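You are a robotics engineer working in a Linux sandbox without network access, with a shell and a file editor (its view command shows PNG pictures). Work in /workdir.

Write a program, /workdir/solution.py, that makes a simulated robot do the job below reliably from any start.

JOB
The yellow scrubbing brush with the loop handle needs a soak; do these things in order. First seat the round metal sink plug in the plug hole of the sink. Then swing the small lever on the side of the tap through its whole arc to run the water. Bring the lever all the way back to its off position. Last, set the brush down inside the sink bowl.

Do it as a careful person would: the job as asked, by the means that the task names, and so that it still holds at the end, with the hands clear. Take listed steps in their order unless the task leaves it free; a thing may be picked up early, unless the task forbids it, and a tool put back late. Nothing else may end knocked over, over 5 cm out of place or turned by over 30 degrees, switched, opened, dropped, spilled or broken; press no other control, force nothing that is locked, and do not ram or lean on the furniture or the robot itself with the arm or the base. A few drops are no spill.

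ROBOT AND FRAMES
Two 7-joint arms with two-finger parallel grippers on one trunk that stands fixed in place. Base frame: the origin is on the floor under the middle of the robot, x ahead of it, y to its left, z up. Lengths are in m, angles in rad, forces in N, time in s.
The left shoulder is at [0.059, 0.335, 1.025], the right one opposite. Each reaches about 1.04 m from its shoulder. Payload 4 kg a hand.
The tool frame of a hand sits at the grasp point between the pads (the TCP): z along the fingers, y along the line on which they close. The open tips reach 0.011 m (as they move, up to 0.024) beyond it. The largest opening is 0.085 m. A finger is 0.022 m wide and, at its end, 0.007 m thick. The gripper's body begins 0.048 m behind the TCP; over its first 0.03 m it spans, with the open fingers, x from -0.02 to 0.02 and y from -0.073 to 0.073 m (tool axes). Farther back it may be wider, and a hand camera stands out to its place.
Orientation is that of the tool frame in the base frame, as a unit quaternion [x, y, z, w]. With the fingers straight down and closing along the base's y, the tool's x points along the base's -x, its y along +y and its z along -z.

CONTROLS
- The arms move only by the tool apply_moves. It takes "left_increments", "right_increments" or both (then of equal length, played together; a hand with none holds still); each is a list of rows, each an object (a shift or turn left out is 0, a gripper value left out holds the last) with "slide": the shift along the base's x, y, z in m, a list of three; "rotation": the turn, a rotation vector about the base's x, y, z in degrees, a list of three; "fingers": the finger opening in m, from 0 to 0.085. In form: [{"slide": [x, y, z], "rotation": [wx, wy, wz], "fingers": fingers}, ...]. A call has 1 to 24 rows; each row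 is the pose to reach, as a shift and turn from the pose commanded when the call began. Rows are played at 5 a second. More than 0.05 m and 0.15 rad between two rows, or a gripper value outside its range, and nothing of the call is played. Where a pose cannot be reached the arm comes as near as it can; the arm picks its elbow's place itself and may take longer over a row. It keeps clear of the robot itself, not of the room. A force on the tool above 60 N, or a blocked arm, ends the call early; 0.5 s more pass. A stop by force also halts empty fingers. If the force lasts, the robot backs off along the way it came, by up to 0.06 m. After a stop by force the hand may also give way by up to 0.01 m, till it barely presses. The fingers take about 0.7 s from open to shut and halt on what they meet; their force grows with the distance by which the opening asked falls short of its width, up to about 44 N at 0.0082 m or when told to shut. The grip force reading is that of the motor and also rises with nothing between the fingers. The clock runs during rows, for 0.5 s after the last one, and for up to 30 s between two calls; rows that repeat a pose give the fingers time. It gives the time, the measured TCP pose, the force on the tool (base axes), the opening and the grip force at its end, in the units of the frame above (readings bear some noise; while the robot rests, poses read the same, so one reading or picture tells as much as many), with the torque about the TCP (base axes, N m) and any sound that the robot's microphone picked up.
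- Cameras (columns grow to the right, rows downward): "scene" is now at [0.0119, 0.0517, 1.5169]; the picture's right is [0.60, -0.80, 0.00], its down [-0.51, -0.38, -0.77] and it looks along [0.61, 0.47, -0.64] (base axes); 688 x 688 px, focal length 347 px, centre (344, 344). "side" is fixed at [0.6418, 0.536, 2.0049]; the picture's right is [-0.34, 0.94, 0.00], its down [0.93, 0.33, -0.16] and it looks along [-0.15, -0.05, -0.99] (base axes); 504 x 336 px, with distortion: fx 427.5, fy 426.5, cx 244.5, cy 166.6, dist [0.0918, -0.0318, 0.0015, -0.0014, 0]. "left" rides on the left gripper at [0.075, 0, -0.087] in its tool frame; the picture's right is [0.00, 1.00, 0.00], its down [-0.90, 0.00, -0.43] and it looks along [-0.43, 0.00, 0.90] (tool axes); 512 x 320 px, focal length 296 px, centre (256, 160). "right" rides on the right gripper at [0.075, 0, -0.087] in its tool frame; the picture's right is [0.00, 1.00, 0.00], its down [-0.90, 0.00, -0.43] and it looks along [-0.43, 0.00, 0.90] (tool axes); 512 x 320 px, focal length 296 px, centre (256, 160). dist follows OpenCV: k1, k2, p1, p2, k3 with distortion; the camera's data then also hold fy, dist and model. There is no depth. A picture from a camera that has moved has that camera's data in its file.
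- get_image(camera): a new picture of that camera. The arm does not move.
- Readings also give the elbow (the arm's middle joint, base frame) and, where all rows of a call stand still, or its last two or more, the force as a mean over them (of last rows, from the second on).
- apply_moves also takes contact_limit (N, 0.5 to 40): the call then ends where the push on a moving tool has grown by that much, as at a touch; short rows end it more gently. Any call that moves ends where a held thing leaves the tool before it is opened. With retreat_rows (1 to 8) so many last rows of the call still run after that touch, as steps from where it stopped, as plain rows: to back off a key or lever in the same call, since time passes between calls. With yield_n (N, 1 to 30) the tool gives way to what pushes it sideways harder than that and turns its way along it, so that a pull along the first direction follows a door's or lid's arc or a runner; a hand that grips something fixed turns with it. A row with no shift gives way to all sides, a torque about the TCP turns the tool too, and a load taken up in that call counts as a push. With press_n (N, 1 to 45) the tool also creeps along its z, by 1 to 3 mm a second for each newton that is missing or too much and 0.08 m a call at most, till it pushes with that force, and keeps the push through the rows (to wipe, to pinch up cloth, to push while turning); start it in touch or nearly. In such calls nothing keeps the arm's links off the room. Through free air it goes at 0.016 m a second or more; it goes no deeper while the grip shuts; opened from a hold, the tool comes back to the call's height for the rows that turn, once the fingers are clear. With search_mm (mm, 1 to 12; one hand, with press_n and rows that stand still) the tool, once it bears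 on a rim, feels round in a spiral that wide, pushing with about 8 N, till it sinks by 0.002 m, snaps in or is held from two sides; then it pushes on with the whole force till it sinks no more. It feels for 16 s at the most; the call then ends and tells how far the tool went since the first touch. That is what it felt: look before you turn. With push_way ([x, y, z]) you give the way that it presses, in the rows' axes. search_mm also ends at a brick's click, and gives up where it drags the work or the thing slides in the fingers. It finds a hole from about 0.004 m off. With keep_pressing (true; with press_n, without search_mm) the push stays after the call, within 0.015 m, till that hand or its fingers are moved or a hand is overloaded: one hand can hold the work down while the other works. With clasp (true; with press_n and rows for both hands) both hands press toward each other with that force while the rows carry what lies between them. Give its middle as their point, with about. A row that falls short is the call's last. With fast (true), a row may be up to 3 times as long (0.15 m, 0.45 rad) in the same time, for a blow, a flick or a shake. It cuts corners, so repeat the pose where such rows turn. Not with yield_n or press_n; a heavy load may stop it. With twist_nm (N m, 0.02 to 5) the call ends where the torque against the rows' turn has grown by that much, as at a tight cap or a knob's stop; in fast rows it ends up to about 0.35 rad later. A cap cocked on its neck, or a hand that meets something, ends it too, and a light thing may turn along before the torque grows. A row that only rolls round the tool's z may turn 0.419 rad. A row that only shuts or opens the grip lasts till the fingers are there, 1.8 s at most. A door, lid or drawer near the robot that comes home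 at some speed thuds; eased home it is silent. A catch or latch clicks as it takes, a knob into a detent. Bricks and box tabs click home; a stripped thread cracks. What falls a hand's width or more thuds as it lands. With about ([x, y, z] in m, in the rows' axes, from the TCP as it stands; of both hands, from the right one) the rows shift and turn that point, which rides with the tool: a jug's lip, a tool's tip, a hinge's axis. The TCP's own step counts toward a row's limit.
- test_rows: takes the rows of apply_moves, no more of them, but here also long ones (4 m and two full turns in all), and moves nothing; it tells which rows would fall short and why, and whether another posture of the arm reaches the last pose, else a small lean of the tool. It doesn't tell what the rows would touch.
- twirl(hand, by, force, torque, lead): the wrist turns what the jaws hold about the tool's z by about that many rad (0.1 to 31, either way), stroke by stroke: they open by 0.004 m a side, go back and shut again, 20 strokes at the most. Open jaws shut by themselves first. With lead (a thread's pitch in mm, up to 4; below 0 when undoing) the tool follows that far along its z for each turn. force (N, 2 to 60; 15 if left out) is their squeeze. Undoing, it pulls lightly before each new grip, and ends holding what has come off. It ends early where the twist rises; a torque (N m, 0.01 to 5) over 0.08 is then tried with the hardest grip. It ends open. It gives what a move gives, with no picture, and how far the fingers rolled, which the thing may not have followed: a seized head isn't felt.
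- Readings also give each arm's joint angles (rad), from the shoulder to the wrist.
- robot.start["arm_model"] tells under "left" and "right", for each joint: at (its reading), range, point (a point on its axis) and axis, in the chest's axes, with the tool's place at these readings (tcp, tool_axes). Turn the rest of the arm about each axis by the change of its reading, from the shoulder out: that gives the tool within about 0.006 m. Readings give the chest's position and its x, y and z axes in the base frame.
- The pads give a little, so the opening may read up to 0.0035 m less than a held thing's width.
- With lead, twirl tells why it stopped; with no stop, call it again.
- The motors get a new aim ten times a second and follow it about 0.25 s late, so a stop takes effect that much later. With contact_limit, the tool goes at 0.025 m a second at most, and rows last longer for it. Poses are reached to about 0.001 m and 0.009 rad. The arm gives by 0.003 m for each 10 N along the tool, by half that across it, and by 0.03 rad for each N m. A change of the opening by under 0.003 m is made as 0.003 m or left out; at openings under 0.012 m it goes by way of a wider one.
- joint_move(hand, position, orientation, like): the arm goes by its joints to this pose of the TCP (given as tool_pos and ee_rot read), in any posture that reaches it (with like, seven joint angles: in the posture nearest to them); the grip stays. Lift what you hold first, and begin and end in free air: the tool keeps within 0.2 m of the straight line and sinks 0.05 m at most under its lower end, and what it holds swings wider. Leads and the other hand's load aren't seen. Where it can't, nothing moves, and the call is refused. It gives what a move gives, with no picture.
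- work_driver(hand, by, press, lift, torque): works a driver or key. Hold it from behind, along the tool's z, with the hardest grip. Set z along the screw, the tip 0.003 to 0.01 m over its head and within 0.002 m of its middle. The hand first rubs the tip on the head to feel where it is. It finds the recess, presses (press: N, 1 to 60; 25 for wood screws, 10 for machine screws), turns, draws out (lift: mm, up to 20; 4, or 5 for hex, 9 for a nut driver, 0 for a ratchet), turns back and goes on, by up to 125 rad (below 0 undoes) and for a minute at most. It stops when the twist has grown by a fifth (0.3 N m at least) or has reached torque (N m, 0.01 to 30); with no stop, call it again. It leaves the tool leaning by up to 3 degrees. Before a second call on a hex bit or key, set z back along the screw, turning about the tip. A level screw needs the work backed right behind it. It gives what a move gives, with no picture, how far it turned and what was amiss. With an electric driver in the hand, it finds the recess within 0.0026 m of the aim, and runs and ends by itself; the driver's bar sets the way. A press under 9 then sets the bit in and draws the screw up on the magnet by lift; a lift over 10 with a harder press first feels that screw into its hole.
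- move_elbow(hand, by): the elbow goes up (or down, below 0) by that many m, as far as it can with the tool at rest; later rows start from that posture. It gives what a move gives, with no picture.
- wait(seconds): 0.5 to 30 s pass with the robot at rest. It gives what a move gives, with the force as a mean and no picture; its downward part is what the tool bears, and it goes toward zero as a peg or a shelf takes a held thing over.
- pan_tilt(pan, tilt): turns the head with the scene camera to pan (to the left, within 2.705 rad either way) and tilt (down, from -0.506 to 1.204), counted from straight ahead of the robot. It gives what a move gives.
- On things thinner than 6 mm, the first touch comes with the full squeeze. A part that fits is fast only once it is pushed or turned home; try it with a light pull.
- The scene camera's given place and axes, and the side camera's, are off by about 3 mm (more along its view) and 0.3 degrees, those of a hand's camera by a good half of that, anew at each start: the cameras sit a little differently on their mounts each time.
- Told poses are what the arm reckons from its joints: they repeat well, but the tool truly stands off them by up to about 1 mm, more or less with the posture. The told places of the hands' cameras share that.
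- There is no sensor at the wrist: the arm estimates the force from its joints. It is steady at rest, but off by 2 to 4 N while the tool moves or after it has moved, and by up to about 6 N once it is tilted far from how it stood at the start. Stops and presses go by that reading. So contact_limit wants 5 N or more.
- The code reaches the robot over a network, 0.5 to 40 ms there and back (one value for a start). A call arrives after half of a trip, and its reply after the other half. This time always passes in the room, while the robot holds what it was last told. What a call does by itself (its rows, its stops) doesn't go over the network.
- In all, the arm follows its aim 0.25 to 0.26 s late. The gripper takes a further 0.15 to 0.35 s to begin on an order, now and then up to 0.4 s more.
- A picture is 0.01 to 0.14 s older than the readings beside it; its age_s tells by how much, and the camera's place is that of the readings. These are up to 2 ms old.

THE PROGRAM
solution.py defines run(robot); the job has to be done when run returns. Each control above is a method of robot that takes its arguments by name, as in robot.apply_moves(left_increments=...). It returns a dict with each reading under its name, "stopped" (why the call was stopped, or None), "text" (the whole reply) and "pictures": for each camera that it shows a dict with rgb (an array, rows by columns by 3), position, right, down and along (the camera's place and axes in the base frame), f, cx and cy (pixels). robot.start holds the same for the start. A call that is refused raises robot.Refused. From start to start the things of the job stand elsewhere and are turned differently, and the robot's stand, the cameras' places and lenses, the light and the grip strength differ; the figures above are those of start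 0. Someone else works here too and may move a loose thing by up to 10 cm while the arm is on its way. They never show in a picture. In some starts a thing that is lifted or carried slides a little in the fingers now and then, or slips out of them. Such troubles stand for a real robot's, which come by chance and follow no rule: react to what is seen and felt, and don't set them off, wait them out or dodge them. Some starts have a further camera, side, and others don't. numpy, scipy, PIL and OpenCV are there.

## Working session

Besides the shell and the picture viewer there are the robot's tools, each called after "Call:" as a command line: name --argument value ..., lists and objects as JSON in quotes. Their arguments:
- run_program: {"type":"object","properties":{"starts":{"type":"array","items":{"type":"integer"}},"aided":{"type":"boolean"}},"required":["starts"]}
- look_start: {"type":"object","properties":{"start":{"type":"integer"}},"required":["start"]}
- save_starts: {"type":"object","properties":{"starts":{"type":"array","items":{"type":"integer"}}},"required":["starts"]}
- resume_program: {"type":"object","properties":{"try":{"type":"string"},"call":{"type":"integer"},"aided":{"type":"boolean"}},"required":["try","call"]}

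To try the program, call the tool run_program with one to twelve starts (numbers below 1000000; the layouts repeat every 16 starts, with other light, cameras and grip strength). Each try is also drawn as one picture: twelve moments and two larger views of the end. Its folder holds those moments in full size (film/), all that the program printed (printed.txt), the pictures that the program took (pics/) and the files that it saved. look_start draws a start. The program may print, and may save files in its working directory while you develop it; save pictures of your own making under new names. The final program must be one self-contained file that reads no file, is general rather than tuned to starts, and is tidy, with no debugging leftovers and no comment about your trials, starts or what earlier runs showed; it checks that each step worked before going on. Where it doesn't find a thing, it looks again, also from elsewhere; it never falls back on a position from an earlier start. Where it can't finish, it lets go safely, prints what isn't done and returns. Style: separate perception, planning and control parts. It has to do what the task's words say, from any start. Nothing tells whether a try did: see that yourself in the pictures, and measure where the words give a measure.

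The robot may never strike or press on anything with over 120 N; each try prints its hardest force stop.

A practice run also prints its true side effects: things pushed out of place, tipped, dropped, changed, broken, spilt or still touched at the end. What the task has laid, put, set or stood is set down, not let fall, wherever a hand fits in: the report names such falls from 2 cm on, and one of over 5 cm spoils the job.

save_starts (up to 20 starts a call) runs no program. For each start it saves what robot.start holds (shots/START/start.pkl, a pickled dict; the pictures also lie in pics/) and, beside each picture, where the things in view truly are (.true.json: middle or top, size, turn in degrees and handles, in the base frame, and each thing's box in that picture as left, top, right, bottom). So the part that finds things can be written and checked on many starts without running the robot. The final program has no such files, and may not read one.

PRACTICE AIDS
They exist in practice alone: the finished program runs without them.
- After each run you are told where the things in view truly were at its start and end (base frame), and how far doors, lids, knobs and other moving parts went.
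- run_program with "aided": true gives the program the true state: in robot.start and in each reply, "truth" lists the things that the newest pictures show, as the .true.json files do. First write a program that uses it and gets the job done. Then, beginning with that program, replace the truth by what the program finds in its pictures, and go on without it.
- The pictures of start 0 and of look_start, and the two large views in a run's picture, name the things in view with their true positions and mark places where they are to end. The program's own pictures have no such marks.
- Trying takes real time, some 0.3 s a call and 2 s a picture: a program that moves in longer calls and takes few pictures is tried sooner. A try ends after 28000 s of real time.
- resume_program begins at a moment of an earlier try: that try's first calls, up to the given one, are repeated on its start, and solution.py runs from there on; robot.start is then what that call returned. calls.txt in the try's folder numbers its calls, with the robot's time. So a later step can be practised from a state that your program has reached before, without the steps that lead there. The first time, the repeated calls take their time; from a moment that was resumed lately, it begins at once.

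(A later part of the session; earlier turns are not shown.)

```bash
cd /workdir && sed -n 420,800p solution.py
```

```text
def refine_sink(pictures, rough):
    """The sink's edges run close together and can pass for each other, so the places all round are tried too."""
    free, side = (1, 1, 1, 1, 0, 0), np.linspace(-0.009, 0.009, 13)
    near, _ = fit_outline(pictures, WHOLE_SINK, rough, free, (6, 3, 1.5))
    places = best_places(pictures, WHOLE_SINK, near.p + grid(side, side, side), near.R, 1.5, 5, 0.004)
    fits = [fit_outline(pictures, WHOLE_SINK, Pose(place, near.R), free, (1.5, 0.7)) for place in places]
    return max(fits, key=lambda fit: fit[1], default=(near, 0))


def find_near(pictures, outline, near, reach, free=(1, 1, 0, 0, 0, 0)):
    """The pose of an outline, and its match, within reach of where it is expected."""
    places = best_places(pictures, outline, level_patch(near.p, reach, 0.001), near.R, 1.5, 4, 0.003)
    fits = [fit_outline(pictures, outline, Pose(place, near.R), free, (1.5, 0.7)) for place in places]
    return max(fits, key=lambda fit: fit[1], default=(near, 0))


def find_drain(picture, sink):
    return find_near([picture], DRAIN_OUTLINE, sink, 0.016)


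def drain_darkness(picture, sink):
    """Near 1 where the black gap of the open drain shows, near 0 where something bright covers it."""
    drain, _ = find_drain(picture, sink)
    levels = []
    for circle, share in ((DRAIN_GAP, 75), (AROUND_DRAIN, 50)):
        points = drain.at(circle.points)
        points = points[picture.sees(points)]
        if len(points) < 8:
            return 1.0
        levels.append(np.percentile(picture.read(picture.rgb, picture.project(points)).mean(1), share))
    return 1 - levels[0] / max(levels[1], 1)


def find_swing(pictures, outline, tap, axis, angles, slack=(0.0,)):
    """The angle by which a part of the tap stands turned about one of the tap's axes; its place may have slack."""
    turns = tap.R @ turn(axis, angles)
    values = np.max([outline_match(pictures, outline, np.tile(tap.at(offset), (len(angles), 1)), turns, 1)
                     - 30 * length(offset) for offset in grid(slack, slack, slack)], 0)
    return angles[np.argmax(values)], values.max()


def find_spout(pictures, tap):
    return find_swing(pictures, SPOUT_OUTLINE, tap, UP, rad(np.arange(-80, 80, 0.5)))


def find_lever(pictures, tap):
    return find_swing(pictures, LEVER_OUTLINE, tap, X, rad(np.arange(-15, 60, 0.25)), (-0.001, 0, 0.001))


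def find_tap(pictures, near):
    """The tap's pose and its match: first from its body, then from its body and its lever together."""
    fits = []
    for rise in (-0.003, 0, 0.003):
        tap, _ = find_near(pictures, TAP_OUTLINE, near.shifted(rise * UP), 0.012)
        lever = moved(LEVER_OUTLINE, Pose(np.zeros(3), turn(X, find_lever(pictures, tap)[0])))
        fits.append(fit_outline(pictures, joined(TAP_OUTLINE, lever), tap, (1, 1, 0, 0, 0, 0)))
    return max(fits, key=lambda fit: fit[1])


def bowl_margin(local):
    """How far points of the sink's frame lie inside the bowl's walls; below 0 outside."""
    half = np.array([BOWL_HALF_WIDTH, (BOWL_BACK - BOWL_FRONT) / 2]) - BOWL_CORNER
    beyond = np.abs(local[..., :2] - [0, (BOWL_BACK + BOWL_FRONT) / 2]) - half
    return BOWL_CORNER - length(np.maximum(beyond, 0)) - np.minimum(beyond.max(-1), 0)


def resting_places(picture, sink, stride, above=0.0):
    """Per surface, the worktop and the bowl's floor: the pixels that show it, and the places under them."""
    rows, columns = picture.seen.shape
    pixels = grid(np.arange(0, columns, stride), np.arange(0, rows, stride))
    pixels = pixels[picture.seen[pixels[:, 1], pixels[:, 0]] > 0]
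    for level in (BOWL_DEPTH, 0.0):
        places = picture.on_level(pixels, sink.p[2] + level + above) - above * UP
        local = sink.local(places)
        on_worktop = (local[:, 1] > WORKTOP_FRONT) & (local[:, 1] < WALL) & (length(places[:, :2]) < 1.15)
        valid = on_worktop & (bowl_margin(local) < 0) if level else bowl_margin(local) > 0.015
        yield pixels[valid], places[valid]


def plug_likeness(picture, pose):
    """How well the plug's outline matches; less where it is partly hidden, on yellow or only a few pixels wide."""
    match = outline_match([picture], PLUG_OUTLINE, pose.p[None], pose.R, 1)[0]
    shown = picture.sees(pose.at(PLUG_RIM.points)).mean()
    yellow = picture.read(picture.yellow(), picture.project(pose.at(0.8 * PLUG_RIM.points))).mean()
    return match * min(1, 0.3 + shown) - 0.25 * yellow - 20 * picture.pixel_size(pose.p)


def find_plugs(picture, sink):
    """Poses at which the plug may lie, each with its likeness, the best first. The open drain is left out."""
    far = picture.pixel_size(sink.p) > 0.0018
    keep_off = 0.028 if far or drain_darkness(picture, sink) > 0.45 else -1
    fits = []
    for _, places in resting_places(picture, sink, 2 if far else 3):
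        places = places[length(places - sink.p) > keep_off]
        for place in best_places([picture], PLUG_OUTLINE, places, np.eye(3), 1.5 if far else 3, 6, 0.012):
            pose, _ = fit_outline([picture], PLUG_OUTLINE, Pose(place, np.eye(3)), (1, 1, 0, 0, 0, 0))
            if length(pose.p - sink.p) > keep_off:
                fits.append((pose, plug_likeness(picture, pose)))
    return sorted(fits, key=lambda fit: -fit[1])


def find_seated_plug(picture, hole):
    """The plug's pose at the hole, its match, and how far it is off the middle of the flange that shows around it."""
    flange, _ = find_near([picture], FLANGE_OUTLINE, hole, 0.005, (1, 1, 1, 0, 0, 0))
    plug, match = find_near([picture], PLUG_OUTLINE, Pose(flange.p, np.eye(3)), 0.015)
    offset, covered = plug.p - flange.p, drain_darkness(picture, hole) < 0.6
    return Pose(hole.p + offset, plug.R), match * covered, length(offset)


def track_plug(picture, near):
    """The pose of the plug in the hand, close to where it is expected."""
    return find_near([picture], PLUG_OUTLINE, near, 0.008, (1, 1, 1, 0, 0, 0))


def window(image, zoom, corner, size):
    """A part of a scaled image, zero beyond its border."""
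    return cv2.warpAffine(image, np.column_stack([zoom * np.eye(2), -corner]), (int(size[0]), int(size[1])))


def silhouette(hulls, shape):
    mask = np.zeros(shape, np.uint8)
    for hull in hulls:
        cv2.fillConvexPoly(mask, cv2.convexHull(np.int32(hull * 16)), 1, cv2.LINE_8, 4)
    return mask


def brush_match(picture, pose, enough=0.3):
    """The share of yellow within the brush's silhouette, less that around it; lower unless enough of it is in view."""
    if picture.camera.local(pose.at(BRUSH_CORNERS))[:, 2].min() < 0.04:
        return 0.0
    pixel = picture.pixel_size(pose.at(BRUSH_MIDDLE))
    zoom, band = min(1, pixel / 0.001), int(np.clip(0.01 / pixel, 3, 10))
    hulls = [zoom * picture.project(pose.at(part)) for part in YELLOW_PARTS + [BRISTLES]]
    corner = np.floor(np.vstack(hulls).min(0)) - band
    size = np.minimum(np.vstack(hulls).max(0) - corner + band + 2, 400).astype(int)
    *hulls, bristles = [hull - corner for hull in hulls]
    inside = silhouette(hulls, size[::-1])
    area = cv2.countNonZero(inside)
    if pose.local(picture.camera.p)[2] < BRISTLES[:, 2].max():
        inside &= 1 - silhouette([bristles], size[::-1])
    around = cv2.dilate(inside, np.ones((2 * band + 1, 2 * band + 1), np.uint8)) - inside
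    seen, yellow = (window(image, zoom, corner, size) for image in (picture.seen, picture.yellow()))
    shown = cv2.countNonZero(inside & seen) / max(area, 1)
    return min(1, shown / enough) * (cv2.mean(yellow, inside & seen)[0] - cv2.mean(yellow, around & seen)[0])


def resting_brush(row):
    """The brush's pose from a row: x and y of its middle, the height of its lowest point, yaw, pitch and roll."""
    orientation = Rotation.from_euler("ZYX", row[3:]).as_matrix()
    place = row[:3] - orientation @ BRUSH_MIDDLE
    place[2] = row[2] - (BRUSH_CORNERS @ orientation[2]).min()
    return Pose(place, orientation)


def fit_brush(picture, start):
    """Move a rough row onto the yellow. Unless it stands or lies flat, the brush may rest on something low."""
    flat = start[5] in BRUSH_ROLLS

    def rating(row, enough):
        lift = row[2] - start[2]
        doubt = 0.03 * (start[5] != 0) + 0.07 * (not flat) + 0.08 * abs(row[4]) + max(1.5 * lift, -15 * lift)
        return brush_match(picture, resting_brush(row), enough) - doubt

    steps = (0.005, 0.005, 0, 0.1, 0, 0) if flat else (0.004, 0.004, 0.004, 0.08, 0.1, 0.2)
    best, _ = climb(lambda rows: [rating(row, 0.3) for row in rows], start, steps)
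    return resting_brush(best), rating(best, 0.55)


def yellow_spots(picture, sink):
    """Places on the worktop and in the bowl over which the picture shows much yellow."""
    for pixels, places in resting_places(picture, sink, 3, above=BRUSH_MIDDLE[2]):
        if len(places):
            width = np.clip(0.025 / picture.pixel_size(places[len(places) // 2]), 4, 30)
            values = picture.read(cv2.GaussianBlur(picture.yellow() * picture.seen, (0, 0), width), pixels)
            for _ in range(3):
                if values.max() > 0.15:
                    yield (place := places[np.argmax(values)])
                    values[length(places - place) < 0.08] = 0


def rough_brushes(picture, spot, roll):
    """For every heading: the row near a spot at which the brush covers the most yellow and the least else."""
    half, reach = 40, 20
    zoom, centre = picture.pixel_size(spot + BRUSH_MIDDLE) / 0.003, picture.project(spot + BRUSH_MIDDLE)
    evidence = window((2 * picture.yellow() - 1) * picture.seen, zoom, zoom * centre - half - reach,
                      [2 * (half + reach)] * 2)
    for yaw in rad(np.arange(0, 360, 15)):
        row = np.array([*spot, yaw, 0, roll])
        pose = resting_brush(row)
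        middle = picture.project(pose.at(BRUSH_MIDDLE))
        hulls = [half + zoom * (picture.project(pose.at(part)) - middle) for part in YELLOW_PARTS]
        cover = cv2.matchTemplate(evidence, np.float32(silhouette(hulls, (2 * half,) * 2)), cv2.TM_CCORR)
        shift = np.array(cv2.minMaxLoc(cover)[3]) - reach
        row[:2] = picture.on_level(centre + shift / zoom, pose.at(BRUSH_MIDDLE)[2])[:2]
        yield row


def find_brushes(picture, sink):
    """Poses in which the brush may stand, lie or lean, each with its match, the best first."""
    spots, fits = list(yellow_spots(picture, sink)), []
    for rolls, count in ((BRUSH_ROLLS, 3), (LEANING_ROLLS, 1)):
        for roll in rolls:
            rows = [row for spot in spots for row in rough_brushes(picture, spot, roll)]
            rows.sort(key=lambda row: -brush_match(picture, resting_brush(row)))
            fits += [fit_brush(picture, row) for row in rows[:count]]
        fits.sort(key=lambda fit: -fit[1])
        if not fits or not 0.25 < fits[0][1] < 0.75 or picture.pixel_size(fits[0][0].p) > 0.0015:
            break
    return fits


# ======================================================================================
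# Planning
# ======================================================================================

STRAIGHT_DOWN = axes_from(-UP, -X)
ROW_SHIFT, LOADED_ROW_SHIFT, ROW_TURN = 0.045, 0.03, 0.12
GOOD_GAP = 0.03
CARRY_HEIGHT = 0.05
FAR_LOOK, NEAR_LOOK = 0.125, 0.055
PLUG_OPENING = 0.045
NOTHING = np.zeros((0, 4))

# The tool's pose in the frame of the thing, and the opening with which the fingers arrive.
Grasp = namedtuple("Grasp", "hold opening")


class OutOfReach(Trouble):
    """No pose or route was found for the arm."""


def pointing_down(yaw, tilt):
    """Fingers down, the camera on the side opposite to yaw, the fingers leaning towards yaw."""
    return turn(UP, yaw) @ turn(Y, -tilt) @ STRAIGHT_DOWN


def resting_pose(shoulder, azimuth):
    """High up and drawn in, in a direction from the shoulder."""
    return Pose(shoulder + 0.35 * heading(azimuth) + 0.2 * UP, pointing_down(azimuth - rad(40), 0))


def yaw_and_lean(orientation):
    """Split a tool orientation into a turn about the vertical and a lean that follows it."""
    axis = np.cross(-UP, orientation[:, 2])
    lean = unit(axis) * np.arctan2(length(axis), -orientation[2, 2])
    yaw = bearing(-(Rotation.from_rotvec(-lean).as_matrix() @ orientation)[:, 0])
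    return yaw, turn(UP, -yaw) @ lean


def straight(start, goal, spacing=ROW_SHIFT):
    """Rows along a line, turning the short way."""
    shift, swing = goal.p - start.p, rotation_vector(goal.R @ start.R.T)
    count = int(max(1, np.ceil(length(shift) / spacing), np.ceil(length(swing) / ROW_TURN)))
    return [Pose(start.p + shift * share, Rotation.from_rotvec(swing * share).as_matrix() @ start.R)
            for share in np.arange(1, count + 1) / count]


def working_body(opening):
    """The hand at work: its fingertips are meant to come close to things."""
    body = hand_body(opening)
    body[:, 3] -= np.interp(body[:, 2], [-0.06, 0.01], [0, 0.028])
    return body


def looking(tool, distance):
    """Backed off from a pose so that its place lies in the middle of the hand camera's picture."""
    aside = (distance - HAND_CAMERA[2]) * np.tan(HAND_CAMERA_SLANT) - HAND_CAMERA[0]
    return Pose(tool.at([aside, 0, -distance]), tool.R)


def grasp_poses(tool):
    return [tool, tool.backed(NEAR_LOOK), looking(tool, FAR_LOOK), tool.shifted(CARRY_HEIGHT * UP)]


def lever_pose(tap, angle, orientation):
    return Pose(tap.at(turn(X, angle) @ LEVER_GRIP), orientation)


def lever_arc(tap, start, end, orientation):
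    count = int(np.clip(abs(end - start) / rad(1.2), 1, 24))
    return [lever_pose(tap, angle, orientation) for angle in np.linspace(start, end, count + 1)[1:]]


def lever_angle(tap, point):
    _, y, z = tap.local(point)
    return np.arctan2(-y, z)


class Planner:
    """Chooses grasps, places and routes that the arm can reach and that keep it off the kitchen."""

    def __init__(self, shoulder):
        self.shoulder = shoulder
        self.sink = self.tap = None
        self.spout = NOTHING
        self.things = {}

    def set_sink(self, sink, tap, spout_angle):
        self.sink, self.tap = sink, tap
        axis = polyline(np.vstack([[0, 0, -0.05], SPOUT_AXIS]), 0.02)[0]
        self.spout = placed(np.column_stack([axis, np.full(len(axis), 0.016)]),
                            Pose(tap.p, tap.R @ turn(UP, spout_angle)))

    def note_lever(self):
        """Keep clear of the lever from now on."""
        self.things["lever"] = placed(LEVER_BODY, self.tap)

    def posture(self, pose):
        """With the elbow up: its place, the wrist's, the last joint's angle, and the ease (below 0 near a limit)."""
        wrist = pose.backed(WRIST_TO_TCP).p
        span, out = length(wrist - self.shoulder), unit(wrist - self.shoulder)
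        above = unit(UP - out * out[2])
        along = min(UPPER_ARM, (UPPER_ARM ** 2 - FOREARM ** 2 + span ** 2) / (2 * span))
        elbow = self.shoulder + along * out + np.sqrt(UPPER_ARM ** 2 - along ** 2) * above
        forearm, (_, y, z) = unit(wrist - elbow), pose.R.T
        hinge = unit(np.cross(forearm, z))
        bend = np.arccos(np.clip(forearm @ z, -1, 1))
        twist = np.arccos(np.clip(np.cross(above, out) @ hinge, -1, 1))
        roll = np.arctan2(np.cross(hinge, y) @ z, hinge @ y) % (2 * np.pi) - np.pi
        forward = (elbow - self.shoulder) @ heading(bearing(out)) / UPPER_ARM
        ease = min((0.71 - span) * 10, (span - 0.28) * 10, 0.4 + forward, 1.9 - bend, 2 * (bend - 0.25), 2.3 - twist,
                   2.85 - abs(roll))
        return elbow, wrist, roll, ease

    def wrist_turn(self, start, goal):
        return abs(self.posture(goal)[2] - self.posture(start)[2])

    def gap(self, spheres):
        """The least distance from these spheres to the worktop, the bowl, the wall, the tap and the known things."""
        local = self.sink.local(spheres[:, :3])
        beside = np.maximum(bowl_margin(local), WORKTOP_FRONT - local[:, 1])
        over = local[:, 2] - BOWL_DEPTH - 0.003
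        worktop = np.where((beside > 0) & (over > 0), np.hypot(beside, over), np.maximum(beside, over))
        fixed = np.minimum(np.minimum(worktop, local[:, 2]), WALL - local[:, 1])
        others = np.vstack([self.spout, *self.things.values()])
        loose = (length(spheres[:, None, :3] - others[:, :3]) - others[:, 3]).min(1)
        return (np.minimum(fixed, loose) - spheres[:, 3]).min()

    def rate(self, poses, body):
        """The gap and the ease at each of some poses of the tool."""
        ratings = []
        for pose in poses:
            elbow, wrist, _, ease = self.posture(pose)
            ratings.append((self.gap(np.vstack([placed(body, pose), arm_body(self.shoulder, elbow, wrist)])), ease))
        return np.transpose(ratings)

    def merit(self, poses, body):
        """Up to 2 for poses with room to spare and far from the arm's limits; below 0 for impossible ones."""
        gap, ease = self.rate(poses, body).min(1)
        if gap < 0.004 or ease < 0:
            return min(gap - 0.004, ease)
        return min(gap / 0.045, 1) + min(ease / 0.45, 1)

    def sweep(self, start, goal, loaded):
        """Rows along a line, turning the way that keeps the last joint off its stop and a load level."""
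        (yaw0, lean0), (yaw1, lean1) = yaw_and_lean(start.R), yaw_and_lean(goal.R)
        around = (bearing(goal.p - self.shoulder) - bearing(start.p - self.shoulder) + np.pi) % (2 * np.pi) - np.pi
        expected = around - (self.posture(goal)[2] - self.posture(start)[2])
        swing = expected + (yaw1 - yaw0 - expected + np.pi) % (2 * np.pi) - np.pi
        with_lean, after_lean = (swing, 0) if loaded else (0, swing)
        lean1 = turn(UP, after_lean) @ lean1
        count = int(max(1, np.ceil(length(goal.p - start.p) / (LOADED_ROW_SHIFT if loaded else ROW_SHIFT)),
                        np.ceil((abs(swing) + length(lean1 - lean0)) / ROW_TURN)))
        rows = []
        for share in np.arange(1, count + 1) / count:
            lean = Rotation.from_rotvec(lean0 + (lean1 - lean0) * share).as_matrix()
            orientation = turn(UP, yaw0 + with_lean * share) @ lean @ turn(UP, after_lean * share) @ STRAIGHT_DOWN
            rows.append(Pose(start.p + (goal.p - start.p) * share, orientation))
        return rows

    def detours(self, start, goal):
        """Lists of stops between two poses: none, then ever higher up and farther from the wall."""
        yield []
        top = max(start.p[2], goal.p[2])
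        for rise, pull in sorted(itertools.product((0, 0.04, 0.09, 0.15, 0.22), (0, 0.05, 0.11, 0.18)), key=sum):
            first, last = (pose.shifted((top + rise - pose.p[2]) * UP) for pose in (start, goal))
            back = -pull * self.sink.R[:, 1]
            yield [first.shifted(back), last.shifted(back)]
            if pull:
                yield [first, last.shifted(back)]
```

```bash
cd /workdir && sed -n 800,1130p solution.py
```

```text
                yield [first, last.shifted(back)]
                yield [first.shifted(back), last]
        worktop = self.sink.p[2] + BOWL_DEPTH
        for height, radius in itertools.product((0.07, 0.12, 0.18), (0.36, 0.28)):
            ends = [pose.shifted(max(0, worktop + height - pose.p[2]) * UP) for pose in (start, goal)]
            drawn_in = [Pose(self.shoulder + radius * heading(bearing(pose.p - self.shoulder)) + 0.44 * UP, pose.R)
                        .backed(-WRIST_TO_TCP) for pose in ends]
            yield ends[:1] + drawn_in + ends[1:]

    def route(self, start, goal, body, loaded):
        """Rows from one pose to another by the first way that is clear, else by the least tight one."""
        end_gaps, end_eases = self.rate([start, goal], body)
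        ease_wanted = min(0.05, *end_eases) - 0.05
        least_lack, fallback = np.inf, None
        for detour in self.detours(start, goal):
            stops = [start] + detour + [goal]
            rows = [row for a, b in zip(stops, stops[1:]) if length(a.p - b.p) + np.abs(a.R - b.R).max() > 1e-6
                    for row in self.sweep(a, b, loaded)] or [goal]
            gaps, eases = self.rate(rows, body)
            from_ends = np.array([[length((row.p - end.p)[:2]) for end in (start, goal)] for row in rows])
            gaps_wanted = np.minimum((end_gaps + 0.25 * from_ends).min(1), GOOD_GAP) - 0.004
            lack = max(0, (gaps_wanted - gaps).max()) + max(0, ease_wanted - eases.min()) / 10
            if lack == 0:
                return rows
            if lack < least_lack and gaps.min() > min(0.004, *end_gaps) - 0.004 and eases.min() > ease_wanted - 0.15:
                least_lack, fallback = lack, rows
        if fallback is None:
            raise OutOfReach("there is no clear route")
        return fallback

    def best(self, options, poses_of, body, what):
        """The option of most merit among pairs of a cost and an option."""
        top, choice = 0, None
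        for cost, option in sorted(options, key=lambda pair: pair[0]):
            if 12 - cost <= top:
                break
            merit = self.merit(poses_of(option), body)
            if merit > 0 and 10 + merit - cost > top:
                top, choice = 10 + merit - cost, option
        if choice is None:
            raise OutOfReach(f"the hand cannot reach {what}")
        return choice

    def view(self, target, start):
        """A pose, with the wrist turned little from the start, from which the hand's camera looks down on a point."""
        options = []
        for yaw, tilt, extra in grid(rad(np.arange(0, 360, 15)), rad(np.arange(-30, 46, 15)), (0, 0.06)):
            pose = looking(Pose(target, pointing_down(yaw, tilt)), 0.22 + extra)
            options.append((self.wrist_turn(start, pose) / 2 + abs(tilt) + 3 * extra, pose))
        return self.best(options, lambda pose: [pose], hand_body(0.085), "a place to look from")

    def plug_grasp(self, plug, start):
        """By the knob, leaning about the line on which the fingers close."""
        wanted = bearing(plug.p - self.shoulder) - rad(35)
        options = []
        for swing, tilt in grid(rad(np.arange(-180, 180, 10)), rad([15, 22, 30, -8, -15, -22])):
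            tool = Pose(plug.at(KNOB), pointing_down(wanted + swing, tilt)).backed(0.0155)
            options.append((abs(swing) / 3 + 2 * abs(tilt - rad(15)) + self.wrist_turn(start, tool) / 20, tool))
        tool = self.best(options, grasp_poses, working_body(PLUG_OPENING), "the plug")
        return Grasp(plug.inverse().times(tool), PLUG_OPENING)

    def brush_grasp(self, brush, start):
        """By the handle's bar; a brush on its side by the upper edge of its plate and bristles."""
        standing = brush.R[2, 2] > 0.7
        upper = np.sign(brush.R[2, 1])
        point, inward = (BRUSH_GRIP, -UP) if standing else (np.array([0, 0.02 * upper, 0.0185]), -upper * Y)
        options = []
        for pitch, roll, nose in grid(rad(np.arange(-40, 41, 8)), rad(np.arange(-32, 33, 8)), (1, -1)):
            orientation = turn(X, roll) @ turn(Y if standing else UP, pitch) @ axes_from(inward, nose * X)
            tool = brush.times(Pose(point, orientation).backed(0.006 if standing else 0.012))
            slant = 0.6 * abs(pitch) + (1.3 if standing else 2.5) * abs(roll)
            options.append((slant + self.wrist_turn(start, tool) / 20, tool))
        opening = 0.06 if standing else 0.07
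        tool = self.best(options, grasp_poses, working_body(opening), "the brush")
        return Grasp(brush.inverse().times(tool), opening)

    def plug_seat(self, hold):
        """The plug's pose in the hole, turned so that the arm keeps away from the spout and the rim."""
        hand_yaw, _ = yaw_and_lean(hold.R)
        wanted = bearing(self.sink.R[:, 1]) - rad(25) - hand_yaw
        options = [(abs(swing) / 2, Pose(self.sink.p, turn(UP, wanted + swing)))
                   for swing in rad(np.arange(-180, 180, 10))]

        def poses_of(seat):
            tool = seat.times(hold)
            return [tool, tool.backed(0.07), self.over_hole(tool.R)]

        return self.best(options, poses_of, working_body(PLUG_OPENING), "the plug hole")

    def over_hole(self, orientation):
        """The pose from which the camera sees the hole past a plug in the hand."""
        return Pose(self.sink.p - orientation @ [0.044, 0, 0.14], orientation)

    def brush_place(self, hold, start):
        """The brush's pose on the bowl's floor, clear of the plug and the walls, with room for the hand."""
        roll = BRUSH_ROLLS[np.argmin(np.abs(BRUSH_ROLLS - row_of(start.times(hold.inverse()))[5]))]
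        options = []
        across, along = np.arange(-0.15, 0.151, 0.0375), np.arange(-0.13, 0.08, 0.035)
        for x, y, yaw in grid(across, along, rad(np.arange(0, 360, 15))):
            brush = resting_brush(np.array([*self.sink.at([x, y, 0]), yaw + bearing(self.sink.R[:, 0]), 0, roll]))
            local = self.sink.local(brush.at(BRUSH_CORNERS))
            spine = self.sink.local(brush.at(BRUSH_BODY[:, :3]))
            free = min(bowl_margin(local).min(), length(spine[:, :2]).min() - 0.018 - PLUG_RADIUS)
            if free > 0.018:
                options.append((max(0, 0.045 - free) * 25 + self.wrist_turn(start, brush.times(hold)) / 6, brush))

        def poses_of(brush):
            tool = brush.times(hold)
            return [tool, tool.backed(0.08), tool.shifted(0.12 * UP)]

        return self.best(options, poses_of, working_body(0.06), "a free place in the bowl")

    def lever_fork(self):
        """The orientation in which the parted fingers straddle the lever from its free side, camera on top."""
        mid_arc = self.tap.R @ turn(X, rad(20)) @ UP
        options = []
        for swing, dip in itertools.product(rad(np.arange(22, 63, 4)), rad(np.arange(12, 41, 4))):
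            z = self.tap.R @ [-np.cos(swing) * np.cos(dip), np.sin(swing) * np.cos(dip), -np.sin(dip)]
            options.append((2 * abs(swing - rad(38)) + 2 * abs(dip - rad(24)), axes_from(z, mid_arc)))

        def poses_of(orientation):
            poses = [lever_pose(self.tap, angle, orientation) for angle in rad([-6, 20, 45])]
            return poses + [pose.backed(0.08) for pose in poses]

        return self.best(options, poses_of, working_body(0.045), "the lever")

    def lane(self, tool, thing):
        """On the worktop far from the bowl: a first stop along the free strip near the front edge, else None."""
        x, y, _ = self.sink.local(thing.p)
        far = abs(x) - BOWL_HALF_WIDTH - 0.2
        if far < 0.03:
            return None
        inward = np.clip(y, WORKTOP_FRONT + 0.1, WORKTOP_FRONT + 0.155) - y
        return tool.shifted(self.sink.R @ [-np.sign(x) * min(far, 0.2), inward, 0])


# ======================================================================================
# Control
# ======================================================================================

ARM_STIFFNESS = 1700
HELD_OPENING = 0.011


class Slipped(Trouble):
    """What the hand held has left it."""


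class FellShort(Trouble):
    """The arm did not get to a pose in free air."""


class Link:
    """The robot, with its newest readings."""

    def __init__(self, robot):
        self.robot, self.readings = robot, dict(robot.start)

    def call(self, name, **arguments):
        try:
            reply = getattr(self.robot, name)(**arguments)
        except self.robot.Refused as refusal:
            raise Trouble(f"{name} was refused: {refusal}") from None
        self.readings.update(reply)
        return reply


class Arm:
    """One arm. Rows count from the commanded pose, so that is kept here as aim."""

    def __init__(self, link, side):
        self.link, self.side = link, side
        chest = Pose(np.array(link.readings["chest position"]), np.array(link.readings["chest axes"]).T)
        model = link.readings["arm_model"][side]
        self.shoulder, self.sense = chest.at(model["point"][1]), np.sign(model["axis"][0][2])
        self.aim = self.pose
        self.holding = False

    def reading(self, name):
        return np.array(self.link.readings[f"{self.side}_{name}"], float)

    @property
    def pose(self):
        return Pose(self.reading("tool_pos"), Rotation.from_quat(self.reading("ee_rot")).as_matrix())

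    @property
    def opening(self):
        return float(self.reading("opening"))

    @property
    def force(self):
        return self.reading("force")

    def lag(self, direction):
        """How far the tool is held back from its aim, along a direction."""
        return abs((self.aim.p - self.pose.p) @ direction)

    def body(self):
        pose = self.pose
        return np.vstack([placed(hand_body(self.opening), pose),
                          arm_body(self.shoulder, self.reading("elbow"), pose.backed(WRIST_TO_TCP).p)])

    def play(self, poses, fingers=None, touch=None):
        """Go through the poses. Tells whether a touch of that many newtons ended it early."""
        calls = -(-len(poses) // 24)
        for part in np.array_split(np.arange(len(poses)), calls):
            path = [self.aim] + [poses[i] for i in part]
            rows = [{"slide": (pose.p - self.aim.p).tolist(),
                     "rotation": np.degrees(rotation_vector(pose.R @ self.aim.R.T)).tolist()} for pose in path[1:]]
            if fingers is not None:
                rows[0]["fingers"] = float(fingers)
            limits = {"contact_limit": float(touch)} if touch else {}
            stopped = self.link.call("apply_moves", **{f"{self.side}_increments": rows}, **limits)["stopped"]
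            touched = bool(stopped and touch and "as was asked" in stopped)
            self.aim = self._reached(path) if touched else self.pose if stopped else path[-1]
            if self.holding and (self.opening < HELD_OPENING or "left the tool" in (stopped or "")):
                self.holding = False
                raise Slipped("it slipped out of the fingers")
            if touched:
                return True
            if stopped:
                raise Trouble(stopped)
        return False

    def _reached(self, path):
        rows = [row for a, b in zip(path, path[1:]) for row in straight(a, b, 0.0002)]
        return min(rows, key=lambda row: length(row.p - self.pose.p))

    def follow(self, poses, fingers=None, within=0.003):
        """Go through free air, and make sure of having arrived."""
        self.play(poses, fingers)
        goal = poses[-1]
        for _ in range(2):
            if length(goal.p - self.pose.p) <= within and length(rotation_vector(goal.R @ self.pose.R.T)) < 0.025:
                return
            if length(goal.p - self.pose.p) > 0.04:
                break
            self.aim = self.pose
            self.play(straight(self.aim, goal, 0.02))
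        if length(goal.p - self.pose.p) > max(within, 0.006):
            self.aim = self.pose
            raise FellShort("the arm fell short of a pose")

    def move(self, goal, fingers=None, spacing=ROW_SHIFT, within=0.003):
        self.follow(straight(self.aim, goal, spacing), fingers, within)

    def feel(self, goal, force, spacing):
        """Go towards a pose till something is touched. Tells whether it was."""
        return self.play(straight(self.aim, goal, spacing), touch=force)

    def nudge(self, shift, spacing=0.002):
        """Shift the aim while in touch with something, where the tool need not follow."""
        self.play(straight(self.aim, self.aim.shifted(shift), spacing))

    def press_down(self, force):
        """From a touch: push down with this force, then ease off again."""
        start, at_rest = self.aim, self.force[2]
        while (missing := force - (self.force[2] - at_rest)) > 2 and start.p[2] - self.aim.p[2] < 0.042:
            self.nudge(-np.clip(missing / ARM_STIFFNESS, 0.002, 0.014) * UP)
        self.nudge((self.pose.p[2] - self.aim.p[2]) * UP, 0.005)

    def resists_pull(self):
        """Whether what the hand holds stays put under a light pull upwards."""
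        height = self.pose.p[2]
        self.nudge(0.0035 * UP)
        risen = self.pose.p[2] - height
        self.nudge(-0.0035 * UP)
        return risen < 0.0016

    def grip(self):
        self.play([self.aim], fingers=0)
        self.holding = self.opening >= HELD_OPENING

    def release(self, opening):
        self.holding = False
        self.play([self.aim], fingers=opening)

    def rest(self, azimuth):
        """Go to a resting pose; if possible by the joints, which leaves the elbow up and the shoulder unwound."""
        goal = resting_pose(self.shoulder, azimuth)
        joints = [self.sense * azimuth, 0.1, 0, 1.25, 0, 1.8, self.sense * rad(140)]
        with contextlib.suppress(Trouble):
            self.link.call("joint_move", hand=self.side, position=goal.p.tolist(), like=np.array(joints).tolist(),
                           orientation=Rotation.from_matrix(goal.R).as_quat().tolist())
            self.aim = self.pose
        if length(goal.p - self.pose.p) > 0.04:
            self.move(goal, within=0.04)


class Eyes:
    """Takes pictures with the head's camera and the working hand's."""

    def __init__(self, link, arm, other_arm):
        self.link, self.arm, self.other_arm = link, arm, other_arm
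        self.first_gaze = self.gaze = tuple(link.readings["head pan, tilt"])

    def shot(self, camera):
        """A picture is older than the pose told with it, so the robot first comes to rest."""
        self.link.call("wait", seconds=0.5)
        return self.link.call("get_image", camera=camera)["pictures"][camera]

    def hand(self):
        shot = self.shot(self.arm.side)
        return Picture(shot, placed(finger_body(self.arm.opening) + [0, 0, 0, 0.002], self.arm.pose))

    def head(self, pan=0.0, tilt=0.0):
        gaze = (self.first_gaze[0] + pan, float(np.clip(self.first_gaze[1] + tilt, -0.5, 1.2)))
        if gaze != self.gaze:
            self.link.call("pan_tilt", pan=gaze[0], tilt=gaze[1])
            self.gaze = gaze
        shot = self.shot("scene")
        return Picture(shot, np.vstack([self.arm.body(), self.other_arm.body()]))


# ======================================================================================
# The job
# ======================================================================================

# What differs between the plug and the brush when they are looked for and picked up.
Kind = namedtuple("Kind", "name body mark find doubtful sure plan_grasp widths")
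PLUG = Kind("plug", PLUG_BODY, KNOB, find_plugs, 0.3, 0.43, Planner.plug_grasp, (0.014, 0.026))
BRUSH = Kind("brush", BRUSH_BODY, BRUSH_GRIP, find_brushes, 0.35, 0.55, Planner.brush_grasp, (0.016, 0.05))

ATTEMPTS = 10
SEATING_FORCES = (42, 48)
LEVER_STEP, LEVER_TOLERANCES = rad(2), rad([1.5, 3, 7])
FORK_OPEN, FORK_NARROW, FORK_PLAY = 0.045, 0.026, rad(4)


class Lost(Trouble):
    """A thing is nowhere to be seen."""
```

```bash
cd /workdir && sed -n 1130,1494p solution.py
```

```text
    """A thing is nowhere to be seen."""


class Job:
    def __init__(self, robot):
        self.link = Link(robot)
        self.arm, self.other_arm = Arm(self.link, "left"), Arm(self.link, "right")
        self.eyes = Eyes(self.link, self.arm, self.other_arm)
        self.planner = Planner(self.arm.shoulder)
        self.seen_at = {}
        self.lever = 0.0
        self.hold = self.load = None

    # ---- getting about

    def travel(self, goal, fingers, within):
        body = np.vstack([hand_body(max(self.arm.opening, fingers or 0)), self.load if self.arm.holding else NOTHING])
        self.arm.follow(self.planner.route(self.arm.aim, goal, body, self.arm.holding), fingers, within)

    def go(self, goal, fingers=None, within=0.003):
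        """Go by a clear route. If the arm falls short, it is drawn in, unwound and sent once more."""
        try:
            self.travel(goal, fingers, within)
        except FellShort:
            azimuth = bearing(self.arm.aim.p - self.arm.shoulder)
            self.travel(resting_pose(self.arm.shoulder, azimuth), None, 0.1)
            self.arm.rest(azimuth)
            self.travel(goal, fingers, within)

    def step_aside(self):
        """Take the hand out of the head camera's view of the sink and the worktop."""
        outward = bearing(self.planner.sink.p - self.arm.shoulder) + rad(30)
        self.go(resting_pose(self.arm.shoulder, outward), fingers=0.085, within=0.02)

    # ---- finding things

    def survey(self):
        """Clear the view, then find the sink and its tap: roughly by the head's camera, finely by the hand's."""
        self.other_arm.rest(rad(-5))
        self.arm.rest(rad(90))
        for pan, tilt in ((0, 0), (0.3, 0.1), (-0.35, 0.1), (0.8, 0), (-0.8, 0)):
            overview = self.eyes.head(pan, tilt)
            sink, match = find_sink(overview)
            if match > 0.3 and self.measure_sink(sink, overview):
                self.note_things(overview)
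                return
        raise Trouble("the sink was not found")

    def measure_sink(self, rough, overview):
        tap = Pose(rough.at(TAP_ON_SINK), rough.R)
        spout_angle, _ = find_spout([overview], tap)
        self.planner.set_sink(rough, tap, spout_angle)
        pictures = []
        for place, swing in (([-0.06, -0.17, 0.42], -20), ([0.12, -0.15, 0.36], -5)):
            self.go(Pose(rough.at(place), pointing_down(bearing(rough.R[:, 1]) + rad(swing - 15), rad(15))))
            pictures.append(self.eyes.hand())
        sink, match = refine_sink(pictures, rough)
        self.planner.set_sink(sink, Pose(sink.at(TAP_ON_SINK), sink.R), spout_angle)
        return match > 0.3

    def note(self, kind, pose):
        self.seen_at[kind.name] = pose
        self.planner.things[kind.name] = placed(kind.body, pose)

    def note_things(self, overview):
        for kind in (PLUG, BRUSH):
            pose = self.pick_out(kind, overview)
            if pose is not None:
                self.note(kind, pose)

    def pick_out(self, kind, picture, expected=None):
        """The best sighting that is sure, or that is doubtful but just where the thing is expected; else None."""
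        for pose, match in kind.find(picture, self.planner.sink):
            as_expected = expected is not None and length(pose.p - expected.p) < 0.015
            if match > (kind.doubtful if as_expected else kind.sure):
                return pose
        return None

    def likely_places(self, kind, last_known):
        """Where a thing last was, then where the head's camera seems to show it, then everywhere in turn."""
        sink = self.planner.sink
        if last_known is not None:
            yield last_known
        for pan, tilt in ((0, 0), (-0.35, 0.1)):
            self.step_aside()
            guesses = [pose.p for pose, match in kind.find(self.eyes.head(pan, tilt), sink) if match > kind.doubtful]
            yield from distinct(guesses, 0.06)[:2]
        yield from sink.at(grid((-0.1, 0.1), (-0.11, 0.05), [0.0]))
        yield from sink.at(grid((0.33, 0.53, 0.73, -0.36), (-0.24, -0.08, 0.1), [BOWL_DEPTH]))

    def search(self, kind, last_known):
        """Look for a thing with the hand's camera; a doubtful sighting gets a second look from straight over it."""
        for target in self.likely_places(kind, last_known):
            for _ in range(2):
                try:
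                    self.go(self.planner.view(target, self.arm.aim), fingers=0.085)
                except OutOfReach:
                    break
                fits = kind.find(self.eyes.hand(), self.planner.sink)
                if not fits or fits[0][1] < kind.doubtful:
                    break
                if fits[0][1] > kind.sure:
                    return fits[0][0]
                target = fits[0][0].p
        raise Lost(f"the {kind.name} was not found")

    # ---- picking up

    def pick_up(self, kind, last_known):
        """Take a thing and lift it. The hold is then the tool's pose in the thing's frame."""
        pose = self.seen_at.pop(kind.name, None)
        for failures in range(ATTEMPTS):
            self.planner.things.pop(kind.name, None)
            if pose is None:
                pose = self.search(kind, last_known)
            last_known = pose.p
            grasp = kind.plan_grasp(self.planner, pose, self.arm.aim)
            pose, arrived = self.approach(kind, pose, grasp, min(0.008 + 0.005 * failures, 0.025))
            if not arrived:
                continue
            self.arm.grip()
            if kind.widths[0] < self.arm.opening < kind.widths[1]:
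                self.hold = pose.inverse().times(self.arm.pose)
                self.load = placed(kind.body, self.hold.inverse())
                self.arm.move(self.arm.aim.shifted(CARRY_HEIGHT * UP), spacing=0.015)
                return
            self.arm.release(grasp.opening)
            self.arm.move(self.arm.aim.backed(0.06))
            pose = None
        raise Trouble(f"the {kind.name} could not be picked up")

    def approach(self, kind, pose, grasp, agreement):
        """Bring the open fingers around a thing, looking from afar and from near; the two looks must agree.

        Gives the thing's pose and whether the fingers arrived.
        """
        self.planner.things[kind.name] = placed(kind.body, pose)
        self.go(looking(pose.times(grasp.hold), FAR_LOOK), fingers=0.085)
        self.planner.things.pop(kind.name)
        for tolerance in (0.035, agreement):
            expected, pose = pose, self.pick_out(kind, self.eyes.hand(), pose)
            if pose is None:
                return None, False
            pose = self.aligned(kind, pose, expected)
            if length(pose.at(kind.mark) - expected.at(kind.mark)) > tolerance \
                    or length(rotation_vector(pose.R @ expected.R.T)) > 0.1 + 6 * tolerance:
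                return pose, False
            self.arm.move(pose.times(grasp.hold).backed(NEAR_LOOK), fingers=grasp.opening, within=0.0015)
        touched = self.arm.feel(pose.times(grasp.hold), 8, 0.005)
        if not touched and self.still_there(kind, pose):
            return pose, True
        self.arm.move(self.arm.aim.backed(0.06))
        return None, False

    @staticmethod
    def aligned(kind, pose, expected):
        """The brush looks much alike from both ends: keep to the end that was planned for."""
        if kind is BRUSH and pose.R[:, 0] @ expected.R[:, 0] < 0:
            return Pose(pose.p, pose.R @ turn(UP, np.pi))
        return pose

    def still_there(self, kind, pose):
        picture = self.eyes.hand()
        if kind is BRUSH:
            return brush_match(picture, pose) > 0.4
        found, match = find_near([picture], PLUG_OUTLINE, pose, 0.008)
        return match > 0.25 and length((found.p - pose.p)[:2]) < 0.005

    def held(self):
        """The pose of the thing in the hand."""
        return self.arm.pose.times(self.hold.inverse())

    def carry(self, goal):
        stop = self.planner.lane(self.arm.aim, self.held())
        if stop is not None:
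            self.go(stop)
        self.go(goal)

    def set_down(self, reach):
        """Lower what the hand holds till it stands, then open and draw back. Tells whether it met a support."""
        landed = self.arm.feel(self.arm.aim.shifted(-reach * UP), 6, 0.003)
        if landed:
            self.arm.press_down(10)
        self.arm.release(min(0.085, self.arm.opening + 0.03))
        self.arm.move(self.arm.aim.backed(0.06), spacing=0.02)
        return landed

    def under_hand(self):
        """The point of the worktop, or of the bowl's floor, that lies under the hand."""
        local = self.planner.sink.local(self.arm.pose.p)
        local[2] = 0 if bowl_margin(local) > 0 else BOWL_DEPTH
        return self.planner.sink.at(local)

    def attempt(self, kind, put):
        """Pick a thing up and put it in its place; again if it slips away, is in trouble or does not end up there."""
        last_known = None
        for _ in range(ATTEMPTS):
            try:
                if last_known is not None:
                    self.arm.move(self.arm.aim.backed(0.03), spacing=0.015)
                if not self.arm.holding:
                    self.pick_up(kind, last_known)
                put()
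                return
            except Lost:
                raise
            except Trouble as trouble:
                last_known = self.under_hand()
                surface = "the bowl" if last_known[2] < self.planner.sink.p[2] + BOWL_DEPTH / 2 else "the worktop"
                print(f"Trying the {kind.name} again; over {surface}, {trouble}.")
        raise Trouble(f"the {kind.name} could not be brought to its place")

    # ---- the plug

    def seat_plug(self):
        self.attempt(PLUG, self.put_plug)

    def put_plug(self):
        self.carry(self.planner.over_hole(self.planner.plug_seat(self.hold).times(self.hold).R))
        picture = self.eyes.hand()
        hole, match = find_drain(picture, self.planner.sink)
        if match < 0.4:
            hole = self.planner.sink
        self.lower_plug(picture, hole.p + 0.05 * UP)
        self.lower_plug(self.eyes.hand(), hole.p + 0.014 * UP)
        self.arm.nudge((hole.p - self.held().p) * [1, 1, 0])
        fast = self.arm.feel(self.arm.aim.shifted(-0.03 * UP), 6, 0.0015) and self.press_plug_home()
        self.arm.release(PLUG_OPENING)
        self.arm.move(self.arm.aim.backed(0.06), spacing=0.02)
        plug, match, offset = find_seated_plug(self.eyes.hand(), hole)
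        if match < 0.3:
            raise Trouble("it is not over the hole")
        self.note(PLUG, plug)
        print(f"The plug is pressed in {offset * 1000:.1f} mm off centre and {'holds' if fast else 'gives'} "
              "under a light pull.")
        if offset > (0.0035 if fast else 0.002):
            raise Trouble("it does not sit true")

    def lower_plug(self, picture, goal):
        """See how the plug sits in the fingers and bring it to a point."""
        plug, match = track_plug(picture, self.held())
        if match > 0.3:
            self.hold = plug.inverse().times(self.arm.pose)
        self.arm.move(self.arm.pose.shifted(goal - self.held().p), spacing=0.02, within=0.0015)

    def press_plug_home(self):
        """Tells whether the plug holds afterwards."""
        for force in SEATING_FORCES:
            self.arm.press_down(force)
            if self.arm.resists_pull():
                return True
        self.arm.press_down(SEATING_FORCES[-1])
        return False

    # ---- the lever

    def run_water(self):
        self.measure_tap()
        try:
            self.bring_lever(LEVER_ARC)
        finally:
            self.bring_lever(0.0)
        self.planner.note_lever()

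    def measure_tap(self):
        """Find the tap from two sides, and the lever's angle."""
        near = lever_pose(self.planner.tap, 0, self.planner.lever_fork())
        pictures = []
        for view in (near.backed(0.16).shifted(-0.1 * self.planner.tap.R[:, 1]), near.backed(0.08)):
            self.go(view, fingers=0.085)
            pictures.append(self.eyes.hand())
        tap, match = find_tap(pictures, self.planner.tap)
        if match < 0.25:
            raise Trouble("the tap was not found")
        self.planner.tap = tap
        self.lever, _ = find_lever(pictures, tap)

    def bring_lever(self, stop):
        """Lead the lever to one end of its arc, more firmly each time, till touch and sight agree that it is there."""
        tap, fork, way = self.planner.tap, self.planner.lever_fork(), 1 if stop else -1
        for firmness, tolerance in enumerate(LEVER_TOLERANCES, 1):
            felt_at = self.throw_lever(fork, stop, way, firmness)
            self.arm.move(lever_pose(tap, LEVER_ARC / 4, fork).backed(0.08), fingers=0.085)
            seen_at, match = find_lever([self.eyes.hand()], tap)
            self.lever = seen_at if match > 0.25 or felt_at is None else felt_at
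            if felt_at is not None and way * (stop - self.lever) < tolerance:
                print(f"The lever is against its stop at {np.degrees(abs(self.lever)):.0f} degrees.")
                return
        raise Trouble("the lever did not reach the end of its arc")

    def throw_lever(self, fork, stop, way, firmness):
        """Straddle the lever, push it to a stop and draw off. Gives the angle at which the stop was felt, or None."""
        tap = self.planner.tap
        around = lever_pose(tap, self.lever, fork)
        self.arm.move(around.backed(0.06), fingers=FORK_OPEN)
        felt_at = None
        if not self.arm.feel(around, 10, 0.005):
            self.arm.release(FORK_NARROW)
            stalled = self.push_lever(fork, stop, way, firmness)
            eased = lever_angle(tap, self.arm.pose.p) - way * FORK_PLAY
            felt_at = eased if stalled else None
            self.arm.play(straight(self.arm.aim, lever_pose(tap, eased, fork), 0.005))
            self.arm.release(FORK_OPEN)
        self.arm.move(self.arm.aim.backed(0.07), spacing=0.02)
        return felt_at

    def push_lever(self, fork, stop, way, firmness):
        """Along the arc, then on in short steps. Tells whether the pads fell behind their aim, as at a stop."""
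        tap = self.planner.tap
        first, *steps = stop + way * (FORK_PLAY + LEVER_STEP * np.arange(1, 12))
        if self.arm.play(lever_arc(tap, self.lever, first, fork), touch=40):
            return False
        sliding_lag = self.arm.lag(fork[:, 1])
        for angle in steps:
            self.arm.play([lever_pose(tap, angle, fork)] * 2)
            if self.arm.lag(fork[:, 1]) > sliding_lag + 0.002 * firmness:
                return True
            if way * (lever_angle(tap, self.arm.pose.p) - stop) > 3 * FORK_PLAY:
                break
        return False

    # ---- the brush

    def place_brush(self):
        self.attempt(BRUSH, self.put_brush)

    def put_brush(self):
        place = self.planner.brush_place(self.hold, self.arm.aim)
        self.carry(place.times(self.hold).shifted(0.04 * UP))
        if not self.set_down(0.06):
            raise Trouble("it met no support")
        brush = self.pick_out(BRUSH, self.eyes.hand())
        if brush is None:
            brush = self.search(BRUSH, place.p)
        self.note(BRUSH, brush)
        local = self.planner.sink.local(brush.at(BRUSH_MIDDLE))
        if bowl_margin(local) < 0 or local[2] > BOWL_DEPTH / 2:
            raise Trouble("it is not in the bowl")
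        print("The brush rests in the bowl.")

    # ---- the end

    def let_go(self):
        """Set down whatever is still held, and take the hand clear of everything."""
        if self.arm.holding:
            self.set_down(self.arm.pose.p[2] - self.under_hand()[2])
        if self.planner.sink is not None:
            self.step_aside()


def run(robot):
    job = Job(robot)
    steps = [("find the sink", job.survey), ("seat the plug", job.seat_plug),
             ("run the water and shut it off", job.run_water), ("set the brush in the bowl", job.place_brush)]
    try:
        while steps:
            steps[0][1]()
            steps.pop(0)
        print("The job is done.")
    except Exception as trouble:
        print(f"Not done: {', '.join(name for name, _ in steps)} ({trouble}).")
    try:
        job.let_go()
    except Trouble as trouble:
        print(f"The hand could not be drawn back ({trouble}).")
```

```bash
cd /workdir && cat tmp/v.sh; ls runs/027_start229; sed -n 1,60p runs/027_start229/calls.txt | cut -c1-220
```

```text
#!/bin/bash
# v.sh dir from to : compact view of dev.txt
sed -n "${2:-1},${3:-1000}p" /workdir/runs/$1/dev.txt | sed -E 's/ q\[[^]]*\] e[0-9.]+//; s/STOP stopped in row ([0-9]+) \(left hand\): the force on the tool changed.*/TOUCH r\1/; s/, / /g; s/ypr\[0.0 0.0 0.0\]//; s/ +/ /g' | cut -c1-${4:-260}
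calls.txt
film
film.png
pics
printed.txt
solution.py
1 3.2 s joint_move
2 5.9 s joint_move
3 6.9 s wait
4 6.9 s get_image
5 10.6 s apply_moves
6 11.6 s wait
7 11.6 s get_image
8 13.3 s apply_moves
9 14.3 s wait
10 14.4 s get_image
11 19.0 s apply_moves
12 20.0 s wait
13 20.1 s get_image
14 22.0 s apply_moves
15 23.0 s wait
16 23.1 s get_image
17 24.8 s apply_moves
18 27.5 s apply_moves
19 28.6 s wait
20 28.6 s get_image
21 30.0 s apply_moves
22 31.3 s apply_moves
23 35.8 s apply_moves
24 36.8 s wait
25 36.9 s get_image
26 38.1 s apply_moves
27 39.2 s wait
28 39.2 s get_image
29 40.2 s apply_moves
30 40.9 s apply_moves
31 44.0 s apply_moves
32 46.1 s apply_moves
33 48.0 s apply_moves
34 48.9 s apply_moves
35 50.6 s apply_moves
36 51.6 s apply_moves
37 52.5 s apply_moves
38 54.6 s apply_moves
39 56.7 s apply_moves
40 57.6 s apply_moves
41 59.5 s apply_moves
42 60.5 s apply_moves
43 61.4 s apply_moves
44 63.5 s apply_moves
45 65.6 s apply_moves
46 66.5 s apply_moves
47 68.4 s apply_moves
48 69.8 s apply_moves
49 70.9 s apply_moves
50 71.9 s wait
51 71.9 s get_image
52 76.9 s apply_moves
53 77.9 s wait
54 77.9 s get_image
55 80.0 s apply_moves
56 81.0 s wait
57 81.0 s get_image
58 83.6 s apply_moves
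59 86.7 s apply_moves
60 88.5 s apply_moves
```

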